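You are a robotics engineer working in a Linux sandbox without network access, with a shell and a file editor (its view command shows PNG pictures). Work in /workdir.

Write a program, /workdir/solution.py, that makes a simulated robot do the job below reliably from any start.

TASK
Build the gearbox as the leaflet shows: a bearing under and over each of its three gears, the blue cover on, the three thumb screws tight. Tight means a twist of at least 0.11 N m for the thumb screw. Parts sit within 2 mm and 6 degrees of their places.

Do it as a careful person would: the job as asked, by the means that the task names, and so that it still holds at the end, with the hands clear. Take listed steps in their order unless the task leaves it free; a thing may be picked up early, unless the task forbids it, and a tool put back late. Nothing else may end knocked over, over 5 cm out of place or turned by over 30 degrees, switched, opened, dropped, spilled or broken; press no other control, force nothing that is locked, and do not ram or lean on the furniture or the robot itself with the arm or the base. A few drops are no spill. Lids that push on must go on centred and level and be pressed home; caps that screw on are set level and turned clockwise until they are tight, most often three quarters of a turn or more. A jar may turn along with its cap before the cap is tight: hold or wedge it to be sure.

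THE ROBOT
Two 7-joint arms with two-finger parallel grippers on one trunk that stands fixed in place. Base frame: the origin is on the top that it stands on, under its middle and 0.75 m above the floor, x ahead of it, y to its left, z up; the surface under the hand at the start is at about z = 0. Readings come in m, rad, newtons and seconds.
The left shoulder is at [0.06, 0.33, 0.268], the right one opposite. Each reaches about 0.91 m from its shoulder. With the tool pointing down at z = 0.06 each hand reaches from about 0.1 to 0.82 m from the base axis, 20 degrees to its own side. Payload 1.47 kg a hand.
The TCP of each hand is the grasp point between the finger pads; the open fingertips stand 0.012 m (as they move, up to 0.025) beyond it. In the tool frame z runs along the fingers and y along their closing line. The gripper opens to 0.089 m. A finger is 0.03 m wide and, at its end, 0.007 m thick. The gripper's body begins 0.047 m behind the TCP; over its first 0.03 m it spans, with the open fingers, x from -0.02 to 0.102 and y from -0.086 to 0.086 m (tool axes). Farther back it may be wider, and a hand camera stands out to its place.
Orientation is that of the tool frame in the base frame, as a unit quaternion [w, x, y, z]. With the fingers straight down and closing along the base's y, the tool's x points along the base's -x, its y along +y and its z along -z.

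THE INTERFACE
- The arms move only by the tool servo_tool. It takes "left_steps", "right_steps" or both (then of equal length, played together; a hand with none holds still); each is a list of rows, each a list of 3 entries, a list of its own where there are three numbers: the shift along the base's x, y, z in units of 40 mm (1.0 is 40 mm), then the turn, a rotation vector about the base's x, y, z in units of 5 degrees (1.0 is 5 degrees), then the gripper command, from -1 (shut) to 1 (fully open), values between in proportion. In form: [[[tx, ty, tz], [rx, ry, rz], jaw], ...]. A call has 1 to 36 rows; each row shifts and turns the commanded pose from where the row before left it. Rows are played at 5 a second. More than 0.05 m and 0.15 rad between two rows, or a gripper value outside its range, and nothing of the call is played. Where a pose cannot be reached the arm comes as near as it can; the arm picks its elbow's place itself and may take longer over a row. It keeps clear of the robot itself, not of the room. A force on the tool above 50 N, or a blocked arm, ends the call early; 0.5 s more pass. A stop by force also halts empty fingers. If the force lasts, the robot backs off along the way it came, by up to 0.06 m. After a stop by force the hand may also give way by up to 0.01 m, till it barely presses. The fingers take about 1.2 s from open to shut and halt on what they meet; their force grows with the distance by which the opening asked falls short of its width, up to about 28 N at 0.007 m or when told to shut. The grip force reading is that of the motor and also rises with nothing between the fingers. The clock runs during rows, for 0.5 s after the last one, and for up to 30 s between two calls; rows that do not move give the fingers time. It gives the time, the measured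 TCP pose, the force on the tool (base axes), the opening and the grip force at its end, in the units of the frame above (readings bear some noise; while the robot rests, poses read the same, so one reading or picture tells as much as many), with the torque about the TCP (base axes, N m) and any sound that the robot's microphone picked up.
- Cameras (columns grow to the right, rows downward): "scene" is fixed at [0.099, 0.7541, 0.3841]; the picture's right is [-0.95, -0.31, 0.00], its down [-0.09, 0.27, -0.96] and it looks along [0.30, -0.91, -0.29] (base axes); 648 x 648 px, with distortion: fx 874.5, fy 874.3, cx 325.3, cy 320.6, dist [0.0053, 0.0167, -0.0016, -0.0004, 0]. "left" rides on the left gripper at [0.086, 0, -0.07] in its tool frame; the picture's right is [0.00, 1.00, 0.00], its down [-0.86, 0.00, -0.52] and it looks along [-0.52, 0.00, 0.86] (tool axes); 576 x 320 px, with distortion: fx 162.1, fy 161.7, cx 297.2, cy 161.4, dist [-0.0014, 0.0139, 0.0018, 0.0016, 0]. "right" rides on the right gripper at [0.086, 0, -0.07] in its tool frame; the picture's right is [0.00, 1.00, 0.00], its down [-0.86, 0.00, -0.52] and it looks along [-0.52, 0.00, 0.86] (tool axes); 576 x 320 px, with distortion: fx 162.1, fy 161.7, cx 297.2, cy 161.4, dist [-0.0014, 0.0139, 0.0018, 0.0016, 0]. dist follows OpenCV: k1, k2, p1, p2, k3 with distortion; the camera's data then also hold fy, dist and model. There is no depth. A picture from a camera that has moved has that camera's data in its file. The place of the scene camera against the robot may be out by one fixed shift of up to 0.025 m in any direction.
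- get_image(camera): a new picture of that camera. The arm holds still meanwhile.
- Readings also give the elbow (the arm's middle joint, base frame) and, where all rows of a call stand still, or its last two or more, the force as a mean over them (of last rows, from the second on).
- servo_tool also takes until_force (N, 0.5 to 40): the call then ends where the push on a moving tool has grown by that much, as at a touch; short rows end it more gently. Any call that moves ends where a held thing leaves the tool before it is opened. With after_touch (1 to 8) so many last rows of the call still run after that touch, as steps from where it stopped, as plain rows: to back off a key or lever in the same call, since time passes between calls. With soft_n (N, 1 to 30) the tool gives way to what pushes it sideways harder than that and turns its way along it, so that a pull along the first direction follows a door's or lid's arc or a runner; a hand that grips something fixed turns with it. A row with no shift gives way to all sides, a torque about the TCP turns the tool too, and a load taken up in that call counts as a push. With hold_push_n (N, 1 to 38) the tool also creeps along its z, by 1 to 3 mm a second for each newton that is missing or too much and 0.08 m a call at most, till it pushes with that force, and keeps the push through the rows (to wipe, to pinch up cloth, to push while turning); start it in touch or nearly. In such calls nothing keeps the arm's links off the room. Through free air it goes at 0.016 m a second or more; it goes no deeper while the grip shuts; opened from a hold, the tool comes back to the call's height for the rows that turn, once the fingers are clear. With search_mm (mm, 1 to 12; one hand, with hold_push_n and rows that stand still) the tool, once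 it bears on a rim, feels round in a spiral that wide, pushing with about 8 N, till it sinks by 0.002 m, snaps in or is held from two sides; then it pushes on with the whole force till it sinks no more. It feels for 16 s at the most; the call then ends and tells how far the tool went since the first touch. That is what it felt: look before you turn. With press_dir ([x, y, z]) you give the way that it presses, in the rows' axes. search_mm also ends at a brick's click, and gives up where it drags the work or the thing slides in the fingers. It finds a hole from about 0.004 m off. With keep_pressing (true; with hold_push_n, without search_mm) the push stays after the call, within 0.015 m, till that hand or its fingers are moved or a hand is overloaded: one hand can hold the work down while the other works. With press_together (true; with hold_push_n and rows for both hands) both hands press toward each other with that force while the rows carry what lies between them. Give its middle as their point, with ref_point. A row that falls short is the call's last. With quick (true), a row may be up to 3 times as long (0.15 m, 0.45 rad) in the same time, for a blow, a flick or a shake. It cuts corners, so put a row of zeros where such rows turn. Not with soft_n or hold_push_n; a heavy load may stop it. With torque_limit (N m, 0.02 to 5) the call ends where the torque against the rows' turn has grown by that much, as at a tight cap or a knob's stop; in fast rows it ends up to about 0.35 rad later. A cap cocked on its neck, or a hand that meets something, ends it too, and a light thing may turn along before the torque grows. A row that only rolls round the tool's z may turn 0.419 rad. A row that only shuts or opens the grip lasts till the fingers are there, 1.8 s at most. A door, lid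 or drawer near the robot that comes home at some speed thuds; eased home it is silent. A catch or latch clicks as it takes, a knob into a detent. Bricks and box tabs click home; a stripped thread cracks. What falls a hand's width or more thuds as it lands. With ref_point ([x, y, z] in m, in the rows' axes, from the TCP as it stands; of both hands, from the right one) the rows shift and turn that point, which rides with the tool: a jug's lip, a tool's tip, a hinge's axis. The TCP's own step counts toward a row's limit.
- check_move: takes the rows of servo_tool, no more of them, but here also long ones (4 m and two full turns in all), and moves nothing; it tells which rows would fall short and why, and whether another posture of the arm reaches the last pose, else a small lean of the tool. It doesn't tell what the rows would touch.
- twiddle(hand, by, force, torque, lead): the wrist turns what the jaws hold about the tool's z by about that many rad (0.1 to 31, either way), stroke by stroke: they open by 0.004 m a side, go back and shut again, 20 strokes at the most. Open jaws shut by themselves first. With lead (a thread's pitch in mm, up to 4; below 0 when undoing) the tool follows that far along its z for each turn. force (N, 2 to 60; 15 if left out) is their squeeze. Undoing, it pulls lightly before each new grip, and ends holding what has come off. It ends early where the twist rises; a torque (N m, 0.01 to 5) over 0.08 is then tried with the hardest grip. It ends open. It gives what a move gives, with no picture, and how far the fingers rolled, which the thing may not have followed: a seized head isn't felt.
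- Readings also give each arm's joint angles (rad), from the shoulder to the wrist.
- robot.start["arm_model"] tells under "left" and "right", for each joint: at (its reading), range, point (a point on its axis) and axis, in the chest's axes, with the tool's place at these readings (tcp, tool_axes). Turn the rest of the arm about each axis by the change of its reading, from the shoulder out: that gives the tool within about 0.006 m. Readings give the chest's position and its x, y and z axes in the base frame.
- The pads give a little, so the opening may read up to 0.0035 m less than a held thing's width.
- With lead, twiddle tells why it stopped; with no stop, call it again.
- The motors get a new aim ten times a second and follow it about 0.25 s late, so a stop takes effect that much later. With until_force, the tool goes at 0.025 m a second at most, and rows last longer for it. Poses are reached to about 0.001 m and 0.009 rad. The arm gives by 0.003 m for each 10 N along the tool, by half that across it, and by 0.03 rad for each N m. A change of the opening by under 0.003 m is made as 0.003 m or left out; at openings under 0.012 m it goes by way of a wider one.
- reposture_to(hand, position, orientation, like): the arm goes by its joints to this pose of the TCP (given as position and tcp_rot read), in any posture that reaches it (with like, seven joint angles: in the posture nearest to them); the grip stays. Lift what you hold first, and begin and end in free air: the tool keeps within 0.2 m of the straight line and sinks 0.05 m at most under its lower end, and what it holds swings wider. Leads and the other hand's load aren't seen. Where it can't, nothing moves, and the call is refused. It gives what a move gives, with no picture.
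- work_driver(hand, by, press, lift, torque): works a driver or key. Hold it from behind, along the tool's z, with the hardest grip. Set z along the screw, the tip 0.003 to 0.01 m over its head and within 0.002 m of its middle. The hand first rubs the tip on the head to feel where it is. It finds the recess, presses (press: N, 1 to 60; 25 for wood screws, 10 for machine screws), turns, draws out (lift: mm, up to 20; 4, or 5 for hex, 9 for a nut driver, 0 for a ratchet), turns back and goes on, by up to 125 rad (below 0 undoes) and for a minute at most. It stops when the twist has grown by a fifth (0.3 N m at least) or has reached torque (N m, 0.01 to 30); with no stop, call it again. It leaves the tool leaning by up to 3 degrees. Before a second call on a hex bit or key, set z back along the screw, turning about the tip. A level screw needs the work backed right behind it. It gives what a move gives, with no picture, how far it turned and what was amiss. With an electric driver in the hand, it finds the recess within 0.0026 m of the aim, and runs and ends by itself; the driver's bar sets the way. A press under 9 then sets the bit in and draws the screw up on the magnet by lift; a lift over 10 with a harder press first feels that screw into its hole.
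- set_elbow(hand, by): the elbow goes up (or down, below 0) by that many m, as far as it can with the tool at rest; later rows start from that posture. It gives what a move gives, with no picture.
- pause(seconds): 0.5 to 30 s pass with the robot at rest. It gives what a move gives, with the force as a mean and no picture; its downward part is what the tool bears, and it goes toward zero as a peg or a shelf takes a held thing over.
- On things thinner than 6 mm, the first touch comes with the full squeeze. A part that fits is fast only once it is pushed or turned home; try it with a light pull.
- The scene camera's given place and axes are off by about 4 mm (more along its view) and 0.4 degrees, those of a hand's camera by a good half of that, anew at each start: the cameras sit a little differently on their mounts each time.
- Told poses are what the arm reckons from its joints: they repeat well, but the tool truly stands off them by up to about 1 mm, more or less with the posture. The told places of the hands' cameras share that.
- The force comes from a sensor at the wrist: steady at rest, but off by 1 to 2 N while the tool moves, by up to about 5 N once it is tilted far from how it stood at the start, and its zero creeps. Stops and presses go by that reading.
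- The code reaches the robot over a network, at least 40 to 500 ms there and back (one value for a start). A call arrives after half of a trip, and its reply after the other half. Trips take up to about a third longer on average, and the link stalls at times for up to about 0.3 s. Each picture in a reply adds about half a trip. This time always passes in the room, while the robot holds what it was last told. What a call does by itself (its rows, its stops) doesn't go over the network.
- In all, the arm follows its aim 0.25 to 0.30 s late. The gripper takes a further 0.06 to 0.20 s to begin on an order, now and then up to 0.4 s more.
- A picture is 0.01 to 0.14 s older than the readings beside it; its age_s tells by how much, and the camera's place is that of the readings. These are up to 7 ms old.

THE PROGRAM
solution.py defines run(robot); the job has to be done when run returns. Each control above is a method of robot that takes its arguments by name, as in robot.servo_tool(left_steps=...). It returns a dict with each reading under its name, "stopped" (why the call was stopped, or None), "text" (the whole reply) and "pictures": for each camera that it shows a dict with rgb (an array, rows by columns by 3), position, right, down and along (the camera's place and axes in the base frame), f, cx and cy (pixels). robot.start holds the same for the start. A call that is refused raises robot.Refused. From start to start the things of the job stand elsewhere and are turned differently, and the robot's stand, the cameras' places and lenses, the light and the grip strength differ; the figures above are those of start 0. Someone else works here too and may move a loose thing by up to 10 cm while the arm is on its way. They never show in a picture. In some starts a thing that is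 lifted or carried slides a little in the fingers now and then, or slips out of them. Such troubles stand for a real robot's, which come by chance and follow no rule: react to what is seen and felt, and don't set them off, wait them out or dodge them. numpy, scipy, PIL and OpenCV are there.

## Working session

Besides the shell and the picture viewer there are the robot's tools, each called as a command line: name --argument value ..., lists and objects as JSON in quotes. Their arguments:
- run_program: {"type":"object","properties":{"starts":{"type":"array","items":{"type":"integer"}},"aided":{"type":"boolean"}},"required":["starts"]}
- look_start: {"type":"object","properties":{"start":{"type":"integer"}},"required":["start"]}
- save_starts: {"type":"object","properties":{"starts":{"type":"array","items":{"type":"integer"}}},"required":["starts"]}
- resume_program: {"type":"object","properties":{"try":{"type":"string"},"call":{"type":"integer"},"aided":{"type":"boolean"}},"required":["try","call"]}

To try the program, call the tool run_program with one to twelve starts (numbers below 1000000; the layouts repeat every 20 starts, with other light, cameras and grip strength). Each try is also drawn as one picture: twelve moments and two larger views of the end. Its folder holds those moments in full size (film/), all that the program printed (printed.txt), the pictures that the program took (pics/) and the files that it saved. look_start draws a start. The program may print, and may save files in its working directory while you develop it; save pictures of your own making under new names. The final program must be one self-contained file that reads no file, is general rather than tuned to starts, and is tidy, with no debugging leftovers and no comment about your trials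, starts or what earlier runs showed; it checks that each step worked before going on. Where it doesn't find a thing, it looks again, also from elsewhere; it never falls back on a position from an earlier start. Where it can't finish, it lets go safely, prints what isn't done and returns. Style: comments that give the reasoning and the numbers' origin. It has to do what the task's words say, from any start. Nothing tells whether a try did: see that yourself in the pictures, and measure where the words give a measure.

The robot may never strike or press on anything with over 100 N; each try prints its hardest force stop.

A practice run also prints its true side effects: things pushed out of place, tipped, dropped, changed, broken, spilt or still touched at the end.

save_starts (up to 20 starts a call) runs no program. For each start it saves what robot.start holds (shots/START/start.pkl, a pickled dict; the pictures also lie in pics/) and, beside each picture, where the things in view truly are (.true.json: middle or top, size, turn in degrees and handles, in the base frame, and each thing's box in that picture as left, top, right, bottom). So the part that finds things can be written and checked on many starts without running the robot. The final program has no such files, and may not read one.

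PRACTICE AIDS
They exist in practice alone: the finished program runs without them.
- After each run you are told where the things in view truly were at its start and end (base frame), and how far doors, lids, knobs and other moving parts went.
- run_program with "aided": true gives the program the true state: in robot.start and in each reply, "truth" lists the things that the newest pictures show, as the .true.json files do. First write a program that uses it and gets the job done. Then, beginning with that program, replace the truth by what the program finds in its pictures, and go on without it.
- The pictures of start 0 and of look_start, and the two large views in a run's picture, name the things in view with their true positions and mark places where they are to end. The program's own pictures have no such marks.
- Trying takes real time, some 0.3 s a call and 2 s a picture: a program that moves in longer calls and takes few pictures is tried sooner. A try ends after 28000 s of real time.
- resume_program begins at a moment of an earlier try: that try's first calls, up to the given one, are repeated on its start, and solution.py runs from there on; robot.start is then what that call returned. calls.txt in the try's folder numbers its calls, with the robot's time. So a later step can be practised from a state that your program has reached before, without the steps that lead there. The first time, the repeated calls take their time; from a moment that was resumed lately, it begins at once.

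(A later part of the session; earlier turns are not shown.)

run_program --starts '[0]' --aided true

```text
start 0: the program ran to its end; ended at 31 s after 31 calls; force stops 0; side effects: none; picture: runs/003_start0/film.png
truly, at the start (base frame, m): large bearing middle [0.265, 0.055, 0.028], turned -90.0 degrees; large bearing middle [0.265, 0.115, 0.028], turned -90.0 degrees; small bearing middle [0.265, -0.2, 0.028], turned -90.0 degrees; small bearing middle [0.265, -0.25, 0.028], turned -90.0 degrees; small bearing middle [0.325, -0.2, 0.028], turned -90.0 degrees; small bearing middle [0.325, -0.25, 0.028], turned -90.0 degrees; differential gear middle [0.188, -0.126, 0.018], turned 156.0 degrees; idler shaft middle [0.446, 0.173, 0.028], turned 145.0 degrees; idler gear middle [0.176, 0.089, 0.005], turned -77.0 degrees; top shaft middle [0.258, 0.207, 0.022], turned -151.0 degrees; gearbox cover middle [0.423, -0.217, 0.032], turned -5.0 degrees; thumb screw middle [0.302, 0.134, 0.024], turned -113.0 degrees; thumb screw middle [0.461, 0.137, 0.024], turned -77.0 degrees; thumb screw middle [0.465, 0.049, 0.024], turned 23.0 degrees; lower gearbox half middle [0.35, -0.069, 0.023], turned -90.0 degrees; gearbox leaflet middle [0.617, -0.064, 0.133], turned -90.0 degrees
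truly, at the end (base frame, m): large bearing middle [0.265, 0.055, 0.028], turned -90.0 degrees; large bearing middle [0.265, 0.115, 0.028], turned -90.0 degrees; small bearing middle [0.265, -0.2, 0.028], turned -90.0 degrees; small bearing middle [0.265, -0.25, 0.028], turned -90.0 degrees; small bearing middle [0.325, -0.2, 0.028], turned -90.0 degrees; small bearing middle [0.325, -0.25, 0.028], turned -90.0 degrees; differential gear middle [0.188, -0.126, 0.018], turned 156.0 degrees; idler shaft middle [0.446, 0.173, 0.028], turned 145.0 degrees; idler gear middle [0.176, 0.089, 0.005], turned -77.0 degrees; top shaft middle [0.258, 0.207, 0.022], turned -151.0 degrees; gearbox cover middle [0.423, -0.217, 0.032], turned -5.0 degrees; thumb screw middle [0.302, 0.134, 0.024], turned -113.0 degrees; thumb screw middle [0.461, 0.137, 0.024], turned -77.0 degrees; thumb screw middle [0.465, 0.049, 0.024], turned 23.0 degrees; lower gearbox half middle [0.35, -0.069, 0.023], turned -90.0 degrees; gearbox parts board middle [0.35, -0.075, 0.015], turned -90.0 degrees
_grip_force: 0.1
right_joint angles: [1.621, -0.178, -0.929, 2.239, -0.169, 1.018, -2.353]
right_elbow: [0.103, -0.3488, 0.562]
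right joints allow a turn about the tool's z of: [5.411, -1.396]
chest position: [0.0, 0.0, 0.2681]
chest axes: [[1.0, 0.0, 0.0], [0.0, 1.0, 0.0], [0.0, 0.0, 1.0]]
pic ['stopped', 'text', 'taken', 'truth', 'pictures'] taken
right go [ 0.4   -0.069  0.07 ] err [1.  0.  0.3] [-0.11  0.    0.  ] None [] 3.5 0.87
pic ['stopped', 'text', 'taken', 'truth', 'pictures'] 
right go [ 0.35  -0.069  0.06 ] err [-1.5  0.4  0. ] [ 0.   -0.11  0.  ] None [] 4.8 0.73
pic ['stopped', 'text', 'taken', 'truth', 'pictures'] 
right go [ 0.35  -0.069  0.06 ] err [ 0.8 -0.1 -0.2] [ 0.46  0.11 -0.11] None [] 6.5 0.91
pic ['stopped', 'text', 'taken', 'truth', 'pictures'] 
right go [ 0.35  -0.069  0.1  ] err [-0.2 -0.5  0.1] [-0.11  0.23  0.  ] None [] 8.4 0.97
right go [ 0.42  -0.069  0.05 ] err [-0.3  0.7  0.2] [-0.05 -0.26  0.25] None [] 10.0 0.94
pic ['stopped', 'text', 'taken', 'truth', 'pictures'] 
right go [ 0.35  -0.069  0.1  ] err [-0.3 -0.4  0.5] [ 0.   -0.11 -0.34] None [] 11.7 0.96
right go [ 0.35 -0.22  0.05] err [ 0.4 -0.5  0.1] [0.23 0.11 0.34] None [] 13.2 1.03
pic ['stopped', 'text', 'taken', 'truth', 'pictures'] 
right go [ 0.35 -0.22  0.1 ] err [ 0.2  0.1 -0.3] [-0.34  0.   -0.23] None [] 14.5 0.72
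right go [ 0.45 -0.22  0.08] err [0.3 0.6 0.1] [0.23 0.11 0.23] None [] 15.9 0.77
pic ['stopped', 'text', 'taken', 'truth', 'pictures'] 
right go [ 0.35 -0.22  0.15] err [-0.2 -0.5  0.3] [-0.11 -0.46 -0.23] None [] 17.6 0.95
right go [ 0.22  -0.126  0.07 ] err [-0.1  0.3 -0.7] [-0.34  0.34 -0.11] None [] 19.3 1.21
pic ['stopped', 'text', 'taken', 'truth', 'pictures'] 
right go [ 0.3   -0.126  0.15 ] err [-0.4  0.3  0.3] [0.46 0.11 0.46] None [] 20.9 0.82
right go [ 0.45  -0.126  0.22 ] err [ 0.7 -0.1  0.2] [-0.08 -0.02 -0.14] None [] 22.6 0.83
pic ['stopped', 'text', 'taken', 'truth', 'pictures'] 
right go [ 0.3  -0.3   0.25] err [-0.1 -0.4  0.2] [ 0.11 -0.34  0.11] None [] 24.8 1.0
left go [0.31 0.12 0.06] err [-0.6  1.2 -0.4] [0.11 0.11 0.11] None [] 27.1 1.15
pic ['stopped', 'text', 'taken', 'truth', 'pictures'] 
left go [0.29 0.2  0.07] err [ 0.  -0.3  0. ] [-0.34 -0.11  0.  ] None [] 28.6 0.72
pic ['stopped', 'text', 'taken', 'truth', 'pictures'] 
left go [0.45 0.13 0.06] err [ 1.  -0.7  0. ] [ 0.11 -0.11 -0.11] None [] 30.6 0.96
pic ['stopped', 'text', 'taken', 'truth', 'pictures'] 
pic ['stopped', 'text', 'taken', 'truth', 'pictures']
```

```bash
cd /workdir; ls runs/003_start0 runs/003_start0/pics runs/003_start0/film; head -30 runs/003_start0/printed.txt; head -8 runs/003_start0/calls.txt; cat runs/003_start0/pics/*right.json | head -c 700; python3 - <<'E'
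import cv2,glob,numpy as np
fs=sorted(glob.glob('runs/003_start0/pics/*.png'))
print(fs)
E
python3 -c "import pkgutil; print(sorted(m.name for m in pkgutil.iter_modules() if 'site-packages' in str(m.module_finder) or 'dist-packages' in str(m.module_finder)))"; python3 --version
```

```text
runs/003_start0:
calls.txt
film
film.png
log.pkl
pics
printed.txt
solution.py

runs/003_start0/film:
00_0s.png
01_6s.png
02_6s.png
03_12s.png
04_18s.png
05_18s.png
06_23s.png
07_23s.png
08_29s.png
09_31s.png
10_31s.png
11_31s.png

runs/003_start0/pics:
000_left.json
000_left.png
000_right.json
000_right.png
000_scene.json
000_scene.png
002_right.json
002_right.png
004_right.json
004_right.png
006_right.json
006_right.png
009_right.json
009_right.png
012_right.json
012_right.png
016_right.json
016_right.png
019_right.json
019_right.png
023_right.json
023_right.png
027_right.json
027_right.png
030_left.json
030_left.png
033_left.json
033_left.png
035_left.json
035_left.png
036_scene.json
036_scene.png
dict_keys(['stopped', 'text', 'time', 'left_position', 'left_tcp_rot', 'left_force', 'left_torque', 'left_gripper_width', 'left_grip_force', 'left_joint angles', 'left_elbow', 'right_position', 'right_tcp_rot', 'right_force', 'right_torque', 'right_gripper_width', 'right_grip_force', 'right_joint angles', 'right_elbow', 'chest position', 'chest axes', 'truth', 'pictures', 'arm_model'])
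right go [ 0.4   -0.069  0.2  ] err [-0.4 -0.5 -0.4] [-0.11  0.    0.  ] None [] 1.8 1.04
time: 1.8
left_position: [0.3513, 0.1727, 0.3366]
left_tcp_rot: [0.0, -0.001, 1.0, 0.0]
left_force: [0.1, -0.1, -0.2]
left_torque: [0.02, 0.01, 0.0]
left_gripper_width: 0.0887
left_grip_force: 0.1
left_joint angles: [1.079, -0.565, -0.429, 2.192, -0.225, 1.475, -2.41]
left_elbow: [0.024, 0.443, 0.5409]
right_position: [0.3996, -0.0695, 0.1996]
right_tcp_rot: [0.0, 0.0, 1.0, -0.001]
right_force: [0.0, -0.1, -0.1]
right_torque: [0.03, 0.01, 0.0]
right_gripper_width: 0.0887
right_grip_force: 0.1
right_joint angles: [1.621, -0.178, -0.929, 2.239, -0.169, 1.018, -2.353]
right_elbow: [0.103, -0.3488, 0.562]
right joints allow a turn about the tool's z of: [5.411, -1.396]
chest position: [0.0, 0.0, 0.2681]
chest axes: [[1.0, 0.0, 0.0], [0.0, 1.0, 0.0], [0.0, 0.0, 1.0]]
pic ['stopped', 'text', 'taken', 'truth', 'pictures'] taken
right go [ 0.4   -0.069  0.07 ] err [1.  0.  0.3] [-0.11  0.    0.  ] None [] 3.5 0.87
pic ['stopped', 'text', 'taken', 'truth', 'pictures'] 
right go [ 0.35  -0.069  0.06 ] err [-1.5  0.4  0. ] [ 0.   -0.11  0.  ] None [] 4.8 0.73
pic ['stopped', 'text', 'taken', 'truth', 'pictures'] 
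right go [ 0.35  -0.069  0.06 ] err [ 0.8 -0.1 -0.2] [ 0.46  0.11 -0.11] None [] 6.5 0.91
pic ['stopped', 'text', 'taken', 'truth', 'pictures'] 
right go [ 0.35  -0.069  0.1  ] err [-0.2 -0.5  0.1] [-0.11  0.23  0.  ] None [] 8.4 0.97
1 1.8 s servo_tool
2 1.9 s get_image
3 3.5 s servo_tool
4 3.6 s get_image
5 4.8 s servo_tool
6 5.0 s get_image
7 6.5 s servo_tool
8 6.6 s get_image
{"position": [0.3338, -0.1942, 0.371], "right": [0.0005, 1.0, 0.0007], "down": [0.8557, -0.0008, 0.5175], "along": [0.5175, 0.0004, -0.8557], "f": 162.1, "cx": 297.2, "cy": 161.4, "fy": 161.7, "dist": [-0.0014, 0.0139, 0.0018, 0.0016, 0], "model": "radial", "age_s": 0.117}{"position": [0.3135, -0.0694, 0.2701], "right": [0.0005, 1.0, -0.0004], "down": [0.856, -0.0002, 0.517], "along": [0.517, -0.0007, -0.856], "f": 162.1, "cx": 297.2, "cy": 161.4, "fy": 161.7, "dist": [-0.0014, 0.0139, 0.0018, 0.0016, 0], "model": "radial", "age_s": 0.094}{"position": [0.3145, -0.0692, 0.1402], "right": [0.0004, 1.0, -0.0004], "down": [0.8561, -0.0002, 0.5167], "along": [0.5167, -0.0005, -0.8561], "f": 162.1['runs/003_start0/pics/000_left.png', 'runs/003_start0/pics/000_right.png', 'runs/003_start0/pics/000_scene.png', 'runs/003_start0/pics/002_right.png', 'runs/003_start0/pics/004_right.png', 'runs/003_start0/pics/006_right.png', 'runs/003_start0/pics/009_right.png', 'runs/003_start0/pics/012_right.png', 'runs/003_start0/pics/016_right.png', 'runs/003_start0/pics/019_right.png', 'runs/003_start0/pics/023_right.png', 'runs/003_start0/pics/027_right.png', 'runs/003_start0/pics/030_left.png', 'runs/003_start0/pics/033_left.png', 'runs/003_start0/pics/035_left.png', 'runs/003_start0/pics/036_scene.png']
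['OpenGL', 'PIL', 'absl', 'etils', 'fsspec', 'glfw', 'importlib_resources', 'mujoco', 'numpy', 'scipy', 'typing_extensions', 'zipp']
Python 3.13.15
```

```bash
cd /workdir; cat > mos.py <<'E'
import cv2,sys,numpy as np
def mosaic(ims,cols,out=None):
    h=max(i.shape[0] for i in ims); w=max(i.shape[1] for i in ims)
    rows=(len(ims)+cols-1)//cols
    M=np.zeros((rows*h,cols*w,3),np.uint8)
    for k,i in enumerate(ims):
        if i.ndim==2: i=np.dstack([i]*3)
        M[k//cols*h:k//cols*h+i.shape[0],k%cols*w:k%cols*w+i.shape[1]]=i
    if out: cv2.imwrite(out,M)
    return M
def up(im,s): return cv2.resize(im,None,fx=s,fy=s,interpolation=cv2.INTER_CUBIC)
if __name__=='__main__':
    out,cols,s=sys.argv[1],int(sys.argv[2]),float(sys.argv[3])
    ims=[]
    for a in sys.argv[4:]:
        f,*c=a.split(':'); im=cv2.imread(f)
        if c:
            x0,y0,x1,y1=map(int,c[0].split(',')); im=im[y0:y1,x0:x1]
        ims.append(up(im,s))
    mosaic(ims,cols,out)
E
P=runs/003_start0/pics; python3 mos.py view/a.png 3 1 $P/002_right.png $P/004_right.png $P/006_right.png $P/009_right.png $P/012_right.png $P/016_right.png $P/019_right.png $P/023_right.png $P/027_right.png $P/030_left.png $P/033_left.png $P/035_left.png
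```

```text
(no output)
```

View /workdir/view/a.png

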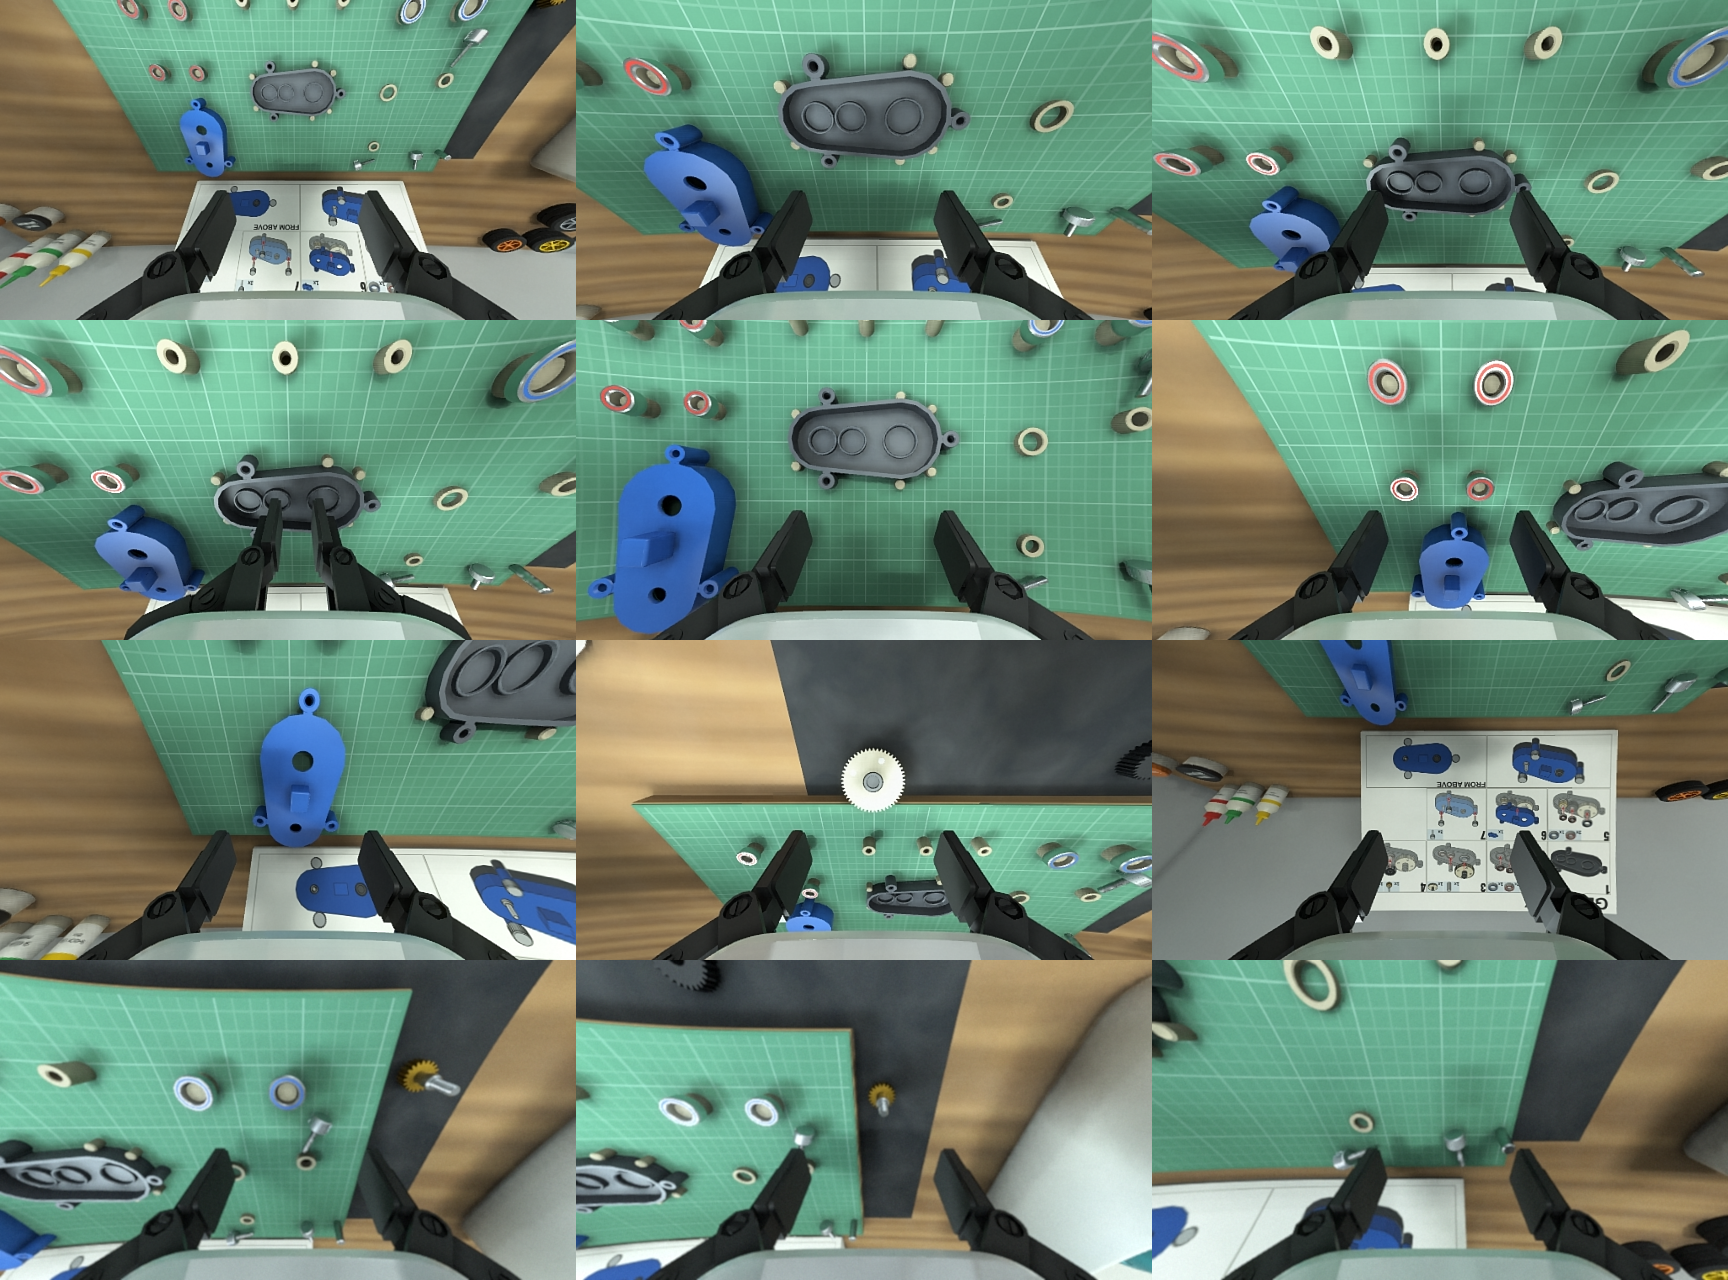

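```bash
cd /workdir; P=runs/003_start0/pics; python3 mos.py view/a.png 2 4 $P/004_right.png:190,40,410,180 $P/012_right.png:190,50,410,190 $P/030_left.png:160,90,380,230 $P/035_left.png:160,120,380,260
```

```text
(no output)
```

View /workdir/view/a.png

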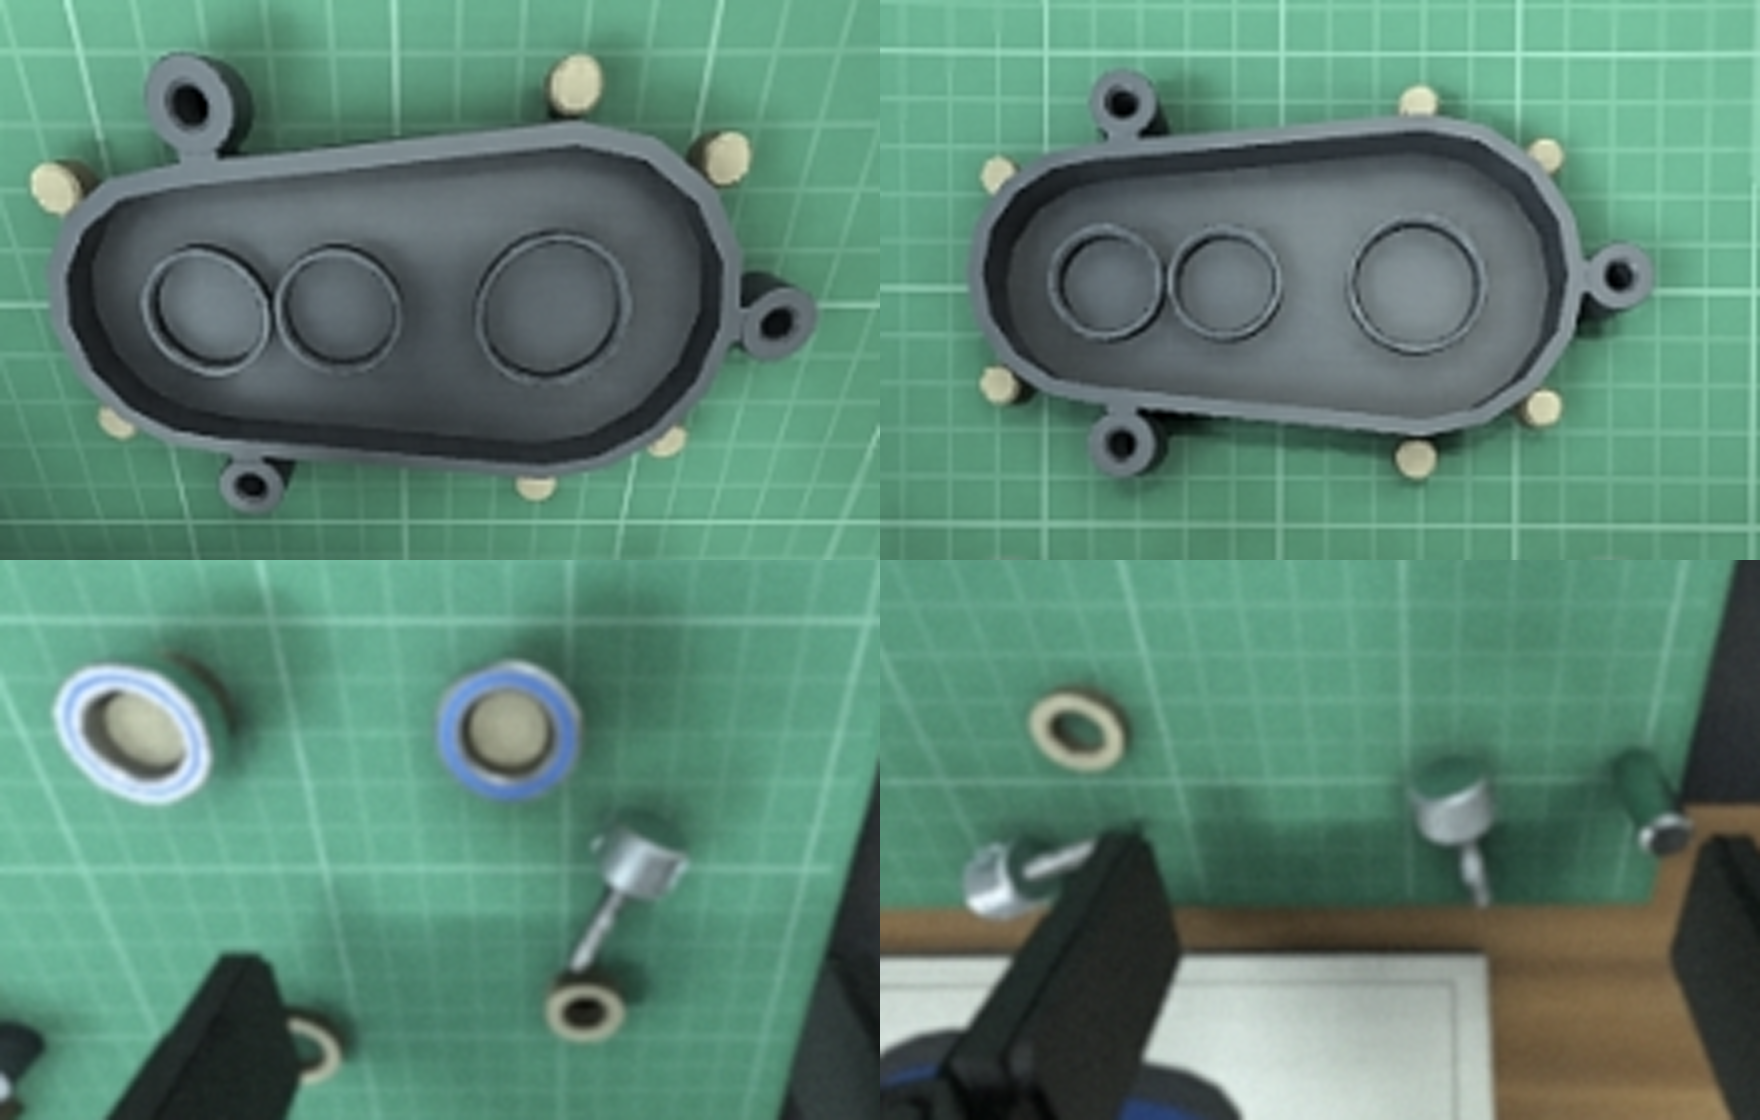

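```bash
cd /workdir; cat > exp_base.py <<'E'
import numpy as np, time, pickle
from scipy.spatial.transform import Rotation as Rot
np.set_printoptions(suppress=True,precision=4,linewidth=200)
def quat2R(q): return Rot.from_quat([q[1],q[2],q[3],q[0]]).as_matrix()
DOWN=np.diag([-1.,1,-1])
def Rz(a): return Rot.from_rotvec([0,0,np.radians(a)]).as_matrix()
def Ry(a): return Rot.from_rotvec([0,np.radians(a),0]).as_matrix()
def Rx(a): return Rot.from_rotvec([np.radians(a),0,0]).as_matrix()
CAM=np.array([0.086,0,-0.07])
class B:
    def __init__(s,r):
        s.r=r; s.last=r.start; s.jaw={'left':1,'right':1}; s.log=[]
        s.cmd={h:s.pose(h) for h in s.jaw}
    def pose(s,h): return np.array(s.last[h+'_position']),quat2R(s.last[h+'_tcp_rot'])
    def rep(s,h,tag):
        p,R=s.cmd[h]; p1,R1=s.pose(h)
        print(h,tag,np.round(p,4),'err',np.round((p1-p)*1000,2),np.round(np.degrees(Rot.from_matrix(R1@R.T).as_rotvec()),2),s.last['stopped'],'F',s.last[h+'_force'],'T',s.last[h+'_torque'],'w',s.last[h+'_gripper_width'],s.last[h+'_grip_force'],s.last['time'])
    def go(s,h,p,R=None,jaw=None,still=0,step=0.04,**kw):
        if jaw is not None: s.jaw[h]=jaw
        p0,R0=s.cmd[h]
        if R is None: R=R0
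        d=np.array(p)-p0; w=Rot.from_matrix(R@R0.T).as_rotvec()
        n=int(max(1,np.ceil(np.linalg.norm(d)/step),np.ceil(np.linalg.norm(w)/0.14)))
        rows=[[list(d/n/0.04),list(np.degrees(w)/n/5),s.jaw[h]]]*n+[[[0,0,0],[0,0,0],s.jaw[h]]]*still
        s.last=s.r.servo_tool(**{h+'_steps':rows},**kw)
        s.cmd[h]=(np.array(p,float),R)
        s.rep(h,'go')
        if s.last['stopped']: s.cmd[h]=s.pose(h)
    def pic(s,c,tag=''):
        r=s.r.get_image(camera=c); s.log.append(dict(tag=tag,cam=c,pic=r['pictures'][c],last={k:v for k,v in s.last.items() if k not in('pictures','truth')},truth=r.get('truth'))); return r
    def view(s,h,target,dist,yaw,tilt=0,tag=''):
        R=Rz(yaw)@Ry(tilt)@DOWN
        along=R@np.array([-0.35,0,0.937])
        p=np.array(target)-along*dist-R@CAM
        s.go(h,p,R,still=2); s.pic(h,tag)
    def save(s): pickle.dump(s.log,open('log.pkl','wb'))
E
cat exp_base.py > solution.py; cat >> solution.py <<'E'
def run(robot):
    b=B(robot); h='right'
    b.go('left',[0.3,0.45,0.33])
    b.go(h,[0.40,-0.069,0.10],DOWN)
    for i in range(3): b.go(h,b.cmd[h][0])
    for i in range(6): b.go(h,b.cmd[h][0]+[0.0002,0,0])
    for i in range(6): b.go(h,b.cmd[h][0]+[0,0.0002,0])
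    for i in range(4): b.go(h,b.cmd[h][0]+[0,0,0.0002])
    for i in range(4): b.go(h,b.cmd[h][0]-[0.0005,0.0005,0])
    b.last=robot.pause(seconds=1); b.rep(h,'pause')
    b.go(h,b.cmd[h][0]-[0,0,0.02],step=0.004)
    b.go(h,b.cmd[h][0]+[0,0,0.02],step=0.004)
    H=[0.35,-0.069,0.02]
    for yaw in (0,-45,-90,-135,-170,-90,0,45,70): b.view(h,H,0.12,yaw,tag='housing')
    for tilt in (20,-20): b.view(h,H,0.13,0,tilt,tag='housing')
    for t in ([0.35,0.07,0.016],[0.27,0.09,0.016],[0.265,-0.07,0.016],[0.29,-0.225,0.016],[0.26,-0.29,0.016]):
        for yaw in (0,-90): b.view(h,t,0.13,yaw,tag='board')
    b.go(h,[0.35,-0.2,0.15],DOWN)
    for yaw in (0,-90,45): b.view(h,[0.42,-0.217,0.035],0.135,yaw,tag='cover')
    for yaw in (0,-90): b.view(h,[0.35,-0.075,0.016],0.3,yaw,tag='high')
    b.save()
E
```

```text
(no output)
```

run_program --starts '[0]'

```text
start 0: the program ran to its end; ended at 117 s after 81 calls; force stops 0; side effects: none; picture: runs/004_start0/film.png
truly, at the start (base frame, m): large bearing middle [0.265, 0.055, 0.028], turned -90.0 degrees; large bearing middle [0.265, 0.115, 0.028], turned -90.0 degrees; small bearing middle [0.265, -0.2, 0.028], turned -90.0 degrees; small bearing middle [0.265, -0.25, 0.028], turned -90.0 degrees; small bearing middle [0.325, -0.2, 0.028], turned -90.0 degrees; small bearing middle [0.325, -0.25, 0.028], turned -90.0 degrees; differential gear middle [0.188, -0.126, 0.018], turned 156.0 degrees; idler shaft middle [0.446, 0.173, 0.028], turned 145.0 degrees; idler gear middle [0.176, 0.089, 0.005], turned -77.0 degrees; top shaft middle [0.258, 0.207, 0.022], turned -151.0 degrees; gearbox cover middle [0.423, -0.217, 0.032], turned -5.0 degrees; thumb screw middle [0.302, 0.134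, 0.024], turned -113.0 degrees; thumb screw middle [0.461, 0.137, 0.024], turned -77.0 degrees; thumb screw middle [0.465, 0.049, 0.024], turned 23.0 degrees; lower gearbox half middle [0.35, -0.069, 0.023], turned -90.0 degrees; gearbox leaflet middle [0.617, -0.064, 0.133], turned -90.0 degrees
truly, at the end (base frame, m): large bearing middle [0.265, 0.055, 0.028], turned -90.0 degrees; large bearing middle [0.265, 0.115, 0.028], turned -90.0 degrees; small bearing middle [0.265, -0.2, 0.028], turned -90.0 degrees; small bearing middle [0.265, -0.25, 0.028], turned -90.0 degrees; small bearing middle [0.325, -0.2, 0.028], turned -90.0 degrees; small bearing middle [0.325, -0.25, 0.028], turned -90.0 degrees; differential gear middle [0.188, -0.126, 0.018], turned 156.0 degrees; idler shaft middle [0.446, 0.173, 0.028], turned 145.0 degrees; idler gear middle [0.176, 0.089, 0.005], turned -77.0 degrees; top shaft middle [0.258, 0.207, 0.022], turned -151.0 degrees; gearbox cover middle [0.423, -0.217, 0.032], turned -5.0 degrees; thumb screw middle [0.302, 0.134, 0.024], turned -113.0 degrees; thumb screw middle [0.461, 0.137, 0.024], turned -77.0 degrees; thumb screw middle [0.465, 0.049, 0.024], turned 23.0 degrees; lower gearbox half middle [0.35, -0.069, 0.023], turned -90.0 degrees; gearbox parts board middle [0.35, -0.075, 0.015], turned -90.0 degrees
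 0.0548] err [ 1.42  1.6  -0.63] [-0.11  0.04  0.02] None F [0.0, 0.7, 0.4] T [-0.09, -0.02, 0.04] w 0.0887 0.1 57.2
right go [ 0.3703 -0.069   0.0825] err [ 0.76  1.5  -0.74] [ 0.04 -0.04 -0.23] None F [-0.2, 0.2, -0.5] T [-0.02, -0.06, -0.01] w 0.0887 0.0 59.5
right go [0.3905 0.07   0.0678] err [ 0.3   1.7  -0.91] [0. 0. 0.] None F [0.1, 0.3, 0.1] T [-0.04, 0.02, 0.0] w 0.0887 0.0 61.6
right go [0.35   0.0295 0.0678] err [ 0.5   1.4  -0.61] [ 0.   -0.16 -0.  ] None F [-0.1, 0.4, 0.1] T [-0.06, -0.01, 0.0] w 0.0887 0.0 65.3
right go [0.3105 0.09   0.0678] err [ 0.5   1.2  -0.81] [ 0.    0.   -0.11] None F [0.2, 0.3, 0.1] T [-0.03, 0.03, 0.0] w 0.0887 0.1 69.0
right go [0.27   0.0495 0.0678] err [ 0.9   0.6  -0.91] [-0.08  0.08 -0.16] None F [-0.1, 0.4, 0.0] T [-0.05, -0.01, 0.0] w 0.0887 0.0 72.7
right go [ 0.3055 -0.07    0.0678] err [ 0.5  -0.3  -0.51] [ 0.    0.   -0.11] None F [0.1, 0.2, 0.1] T [-0.02, 0.01, 0.0] w 0.0887 0.0 76.4
right go [ 0.265  -0.1105  0.0678] err [ 0.3  -0.3  -0.71] [ 0.   -0.16 -0.  ] None F [0.1, 0.5, -0.1] T [-0.06, 0.01, 0.0] w 0.0887 0.0 80.1
right go [ 0.3305 -0.225   0.0678] err [ 0.6   0.   -0.91] [-0.11  0.    0.  ] None F [0.0, 0.5, -0.1] T [-0.06, -0.01, 0.0] w 0.0887 0.2 83.8
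right go [ 0.29   -0.2655  0.0678] err [ 0.8  -0.4  -0.81] [-0.24 -0.08 -0.  ] None F [0.1, 0.5, 0.2] T [-0.07, 0.02, 0.0] w 0.0887 0.1 87.5
right go [ 0.3005 -0.29    0.0678] err [ 1.3   0.2  -0.31] [ 0.   -0.11 -0.23] None F [-0.1, 0.2, 0.2] T [-0.03, -0.01, 0.0] w 0.0887 0.0 91.2
right go [ 0.26   -0.3305  0.0678] err [ 0.4   0.2  -0.41] [ 0.    0.   -0.16] None F [-0.2, 0.4, 0.2] T [-0.04, -0.03, 0.0] w 0.0887 0.1 94.9
right go [ 0.35 -0.2   0.15] err [ 0.9  0.9 -1.2] [-0.23 -0.23 -0.11] None F [-0.2, 0.4, -0.1] T [-0.05, -0.04, 0.0] w 0.0887 0.1 98.2
right go [ 0.4588 -0.217   0.0915] err [ 0.45  0.3  -1.4 ] [-0.23  0.   -0.11] None F [-0.1, 0.7, 0.4] T [-0.09, -0.01, 0.01] w 0.0887 0.3 100.1
right go [ 0.42   -0.2558  0.0915] err [ 1.5   0.95 -1.  ] [-0.16 -0.    0.16] None F [0.1, 0.7, 0.3] T [-0.09, 0.02, 0.0] w 0.0887 0.0 103.8
right go [ 0.4474 -0.1896  0.0915] err [ 0.5  1.2 -1.5] [ 0.06  0.15 -0.08] None F [0.1, 0.4, 0.1] T [-0.06, 0.01, 0.0] w 0.0887 0.0 110.4
right go [ 0.331  -0.075   0.2271] err [ 0.4  1.2 -0.9] [-0.23  0.   -0.11] None F [0.0, 0.6, 0.3] T [-0.08, 0.0, 0.0] w 0.0887 0.0 112.8
right go [ 0.35   -0.056   0.2271] err [ 0.8  1.2 -1.1] [-0.08 -0.24  0.08] None F [0.1, 0.8, 0.1] T [-0.1, 0.01, 0.0] w 0.0887 0.1 116.5
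```

```bash
cd /workdir; head -38 runs/004_start0/printed.txt | cut -c1-150
```

```text
left go [0.3  0.45 0.33] err [ 0.7 -0.7  0.7] [0. 0. 0.] None F [-0.2, 0.1, -0.4] T [-0.01, -0.05, -0.01] w 0.0887 0.1 3.1
right go [ 0.4   -0.069  0.1  ] err [-0.1 -0.4 -0.2] [-0.23  0.    0.  ] None F [0.0, 0.1, -0.1] T [0.0, 0.0, 0.0] w 0.0887 0.1 5.0
right go [ 0.4   -0.069  0.1  ] err [-0.3 -0.2  0. ] [0. 0. 0.] None F [0.1, 0.1, 0.2] T [-0.01, 0.02, 0.0] w 0.0887 0.1 5.9
right go [ 0.4   -0.069  0.1  ] err [-0.2 -0.1  0.1] [0. 0. 0.] None F [0.2, 0.0, 0.0] T [0.01, 0.03, 0.0] w 0.0887 0.0 6.8
right go [ 0.4   -0.069  0.1  ] err [-0.2 -0.1  0.1] [0. 0. 0.] None F [0.1, 0.2, 0.0] T [-0.02, 0.0, 0.0] w 0.0887 0.0 7.7
right go [ 0.4002 -0.069   0.1   ] err [-0.4 -0.1  0.1] [0. 0. 0.] None F [0.0, 0.3, 0.2] T [-0.04, 0.0, 0.0] w 0.0887 0.1 8.6
right go [ 0.4004 -0.069   0.1   ] err [ 0.3  0.4 -0.2] [0. 0. 0.] None F [-0.1, 0.1, 0.0] T [-0.01, -0.02, 0.01] w 0.0887 0.1 9.5
right go [ 0.4006 -0.069   0.1   ] err [ 0.   0.3 -0.3] [0. 0. 0.] None F [0.0, 0.2, 0.0] T [-0.02, 0.0, 0.0] w 0.0887 0.1 10.4
right go [ 0.4008 -0.069   0.1   ] err [-0.2  0.3 -0.3] [0. 0. 0.] None F [-0.1, 0.1, 0.2] T [-0.01, -0.02, 0.0] w 0.0887 0.2 11.3
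right go [ 0.401 -0.069  0.1  ] err [-0.4  0.3 -0.3] [0. 0. 0.] None F [-0.1, 0.1, 0.0] T [0.0, -0.02, 0.0] w 0.0887 0.1 12.2
right go [ 0.4012 -0.069   0.1   ] err [-0.6  0.3 -0.3] [0. 0. 0.] None F [0.3, 0.1, 0.1] T [0.0, 0.05, 0.0] w 0.0887 0.0 13.1
right go [ 0.4012 -0.0688  0.1   ] err [-0.6  0.1 -0.3] [0. 0. 0.] None F [-0.1, 0.2, 0.0] T [-0.03, -0.01, 0.0] w 0.0887 0.1 14.0
right go [ 0.4012 -0.0686  0.1   ] err [ 0.   0.5 -0.4] [0. 0. 0.] None F [0.1, 0.6, 0.0] T [-0.07, 0.0, 0.0] w 0.0887 0.0 14.9
right go [ 0.4012 -0.0684  0.1   ] err [ 0.1  0.1 -0.4] [0. 0. 0.] None F [0.1, 0.3, 0.2] T [-0.05, 0.01, 0.0] w 0.0887 0.1 15.8
right go [ 0.4012 -0.0682  0.1   ] err [ 0.1 -0.1 -0.4] [0. 0. 0.] None F [-0.1, 0.2, -0.2] T [-0.03, -0.01, 0.0] w 0.0887 0.0 16.7
right go [ 0.4012 -0.068   0.1   ] err [ 0.1 -0.3 -0.4] [0. 0. 0.] None F [0.0, 0.3, 0.1] T [-0.04, 0.0, 0.0] w 0.0887 0.0 17.6
right go [ 0.4012 -0.0678  0.1   ] err [-0.2  0.6 -0.4] [0. 0. 0.] None F [0.2, 0.2, 0.1] T [-0.03, 0.02, 0.0] w 0.0887 0.2 18.5
right go [ 0.4012 -0.0678  0.1002] err [-0.1  0.5  0.4] [0. 0. 0.] None F [0.0, 0.3, -0.1] T [-0.03, 0.0, 0.0] w 0.0887 0.1 19.4
right go [ 0.4012 -0.0678  0.1004] err [-0.1  0.6  0.2] [0. 0. 0.] None F [0.1, 0.2, 0.1] T [-0.02, 0.02, 0.0] w 0.0887 0.0 20.3
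right go [ 0.4012 -0.0678  0.1006] err [-0.1  0.6 -0. ] [0. 0. 0.] None F [0.1, 0.2, 0.3] T [-0.02, 0.01, 0.0] w 0.0887 0.0 21.2
right go [ 0.4012 -0.0678  0.1008] err [-0.1  0.6 -0.2] [0. 0. 0.] None F [0.1, 0.4, 0.0] T [-0.05, 0.02, 0.0] w 0.0887 0.1 22.1
right go [ 0.4007 -0.0683  0.1008] err [-0.3 -0.3 -0.2] [0. 0. 0.] None F [0.2, 0.3, -0.1] T [-0.04, 0.02, 0.0] w 0.0887 0.0 23.0
right go [ 0.4002 -0.0688  0.1008] err [ 0.2  0.3 -0.2] [0. 0. 0.] None F [0.4, 0.3, -0.1] T [-0.04, 0.06, 0.0] w 0.0887 0.1 23.9
right go [ 0.3997 -0.0693  0.1008] err [-0.1  0.1 -0.2] [0. 0. 0.] None F [0.1, 0.1, 0.1] T [-0.01, 0.01, 0.0] w 0.0887 0.1 24.8
right go [ 0.3992 -0.0698  0.1008] err [ 0.7 -0.3 -0.3] [0. 0. 0.] None F [0.0, 0.4, 0.0] T [-0.06, 0.0, 0.0] w 0.0887 0.1 25.7
right pause [ 0.3992 -0.0698  0.1008] err [ 0.6 -0.2 -0.3] [0. 0. 0.] None F [0.0, 0.5, -0.1] T [-0.06, -0.01, 0.0] w 0.0887 0.0 27.3
right go [ 0.3992 -0.0698  0.0808] err [-0.1 -0.4  0.4] [-0.11  0.    0.  ] None F [0.1, 0.0, 0.2] T [0.0, 0.01, 0.0] w 0.0887 0.1 29.2
right go [ 0.3992 -0.0698  0.1008] err [0.1 0.7 0.3] [ 0.   -0.11  0.  ] None F [-0.2, 0.3, 0.0] T [-0.04, -0.03, 0.0] w 0.0887 0.0 31.1
right go [ 0.394  -0.069   0.0624] err [-0.4   0.4  -0.24] [-0.11  0.    0.  ] None F [0.0, 0.5, 0.2] T [-0.06, -0.01, 0.0] w 0.0887 0.0 32.4
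right go [ 0.3811 -0.1001  0.0624] err [0.49 0.01 0.06] [ 0.17 -0.19 -0.03] None F [0.1, 0.6, 0.1] T [-0.08, 0.02, 0.0] w 0.0887 0.2 34.9
right go [ 0.35   -0.113   0.0624] err [0.2  0.1  0.06] [0.32 0.   0.16] None F [0.1, 0.2, 0.1] T [-0.02, 0.02, 0.0] w 0.0887 0.0 37.4
right go [ 0.3189 -0.1001  0.0624] err [ 0.61  0.41 -0.24] [ 0.11  0.04 -0.23] None F [0.0, 0.2, -0.2] T [-0.02, 0.01, 0.0] w 0.0887 0.0 39.9
right go [ 0.3067 -0.0766  0.0624] err [ 0.13  0.04 -0.34] [ 0.01 -0.11  0.1 ] None F [0.2, 0.3, 0.1] T [-0.03, 0.03, 0.0] w 0.0887 0.1 42.2
right go [ 0.35   -0.113   0.0624] err [ 0.5   0.4  -0.04] [ 0.24  0.08 -0.  ] None F [-0.1, 0.5, 0.0] T [-0.06, -0.01, 0.0] w 0.0887 0.1 45.5
right go [ 0.394  -0.069   0.0624] err [ 0.7   1.1  -0.14] [-0.11  0.    0.  ] None F [0.1, 0.1, -0.1] T [-0.01, 0.02, 0.0] w 0.0887 0.1 49.2
right go [ 0.3811 -0.0379  0.0624] err [0.79 0.89 0.06] [-0.19  0.17 -0.08] None F [-0.1, 0.3, -0.1] T [-0.03, -0.02, 0.0] w 0.0887 0.1 51.8
right go [ 0.365  -0.0277  0.0624] err [0.75 0.95 0.06] [-0.07  0.09 -0.11] None F [0.0, 0.3, -0.1] T [-0.03, 0.0, 0.01] w 0.0887 0.1 53.9
right go [ 0.4058 -0.069   0.0548] err [ 1.42  1.6  -0.63] [-0.11  0.04  0.02] None F [0.0, 0.7, 0.4] T [-0.09, -0.02, 0.04] w 0.0887 0.1 57.2
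```

```bash
cd /workdir; cat > dv.py <<'E'
import numpy as np, cv2, json, pickle
from scipy.spatial.transform import Rotation as Rot
from mos import mosaic, up
np.set_printoptions(suppress=True,precision=4,linewidth=200)
def rv(v): return Rot.from_rotvec(v).as_matrix()
class View:
    def __init__(s,pic):
        s.rgb=pic['rgb']; s.c=np.array(pic['position'],float)
        R=np.array([pic['right'],pic['down'],pic['along']],float).T
        U,_,Vt=np.linalg.svd(R); s.R=U@Vt
        s.f=np.array([pic['f'],pic.get('fy',pic['f'])]); s.pp=np.array([pic['cx'],pic['cy']]); s.k=np.array(pic['dist'],float)
        s.c0,s.R0=s.c.copy(),s.R.copy()
    def project(s,P):
        q=(np.asarray(P)-s.c)@s.R; z=np.maximum(q[...,2],1e-6); x=q[...,0]/z; y=q[...,1]/z
        k1,k2,p1,p2,k3=s.k; r2=np.minimum(x*x+y*y,20); g=1+r2*(k1+r2*(k2+r2*k3))
        return np.stack([x*g+2*p1*x*y+p2*(r2+2*x*x),y*g+p1*(r2+2*y*y)+2*p2*x*y],-1)*s.f+s.pp
    def rectify(s,x0,x1,y0,y1,z,res,img=None):
        xs=np.arange(x0,x1,res); ys=np.arange(y0,y1,res)
        P=np.stack(np.broadcast_arrays(xs[:,None],ys[None,:],z),-1)
        uv=s.project(P).astype(np.float32)
        return cv2.remap(s.rgb if img is None else img,uv[...,0],uv[...,1],cv2.INTER_CUBIC)
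def load(f):
    d=json.load(open(f.replace('.png','.json'))); d['rgb']=cv2.imread(f)[...,::-1].copy(); return View(d)
def show(ims,cols,out='view/a.png'): mosaic([np.ascontiguousarray(i[...,::-1]) if i.ndim==3 else i for i in ims],cols,out)
E
python3 - <<'E'
from dv import *
L=pickle.load(open('runs/004_start0/log.pkl','rb'))
V=[View(l['pic']) for l in L]
print(len(V))
show([V[-2].rectify(0.15,0.52,-0.37,0.22,0.016,0.0004),V[-1].rectify(0.15,0.52,-0.37,0.22,0.016,0.0004)],1)
E
```

```text
26
```

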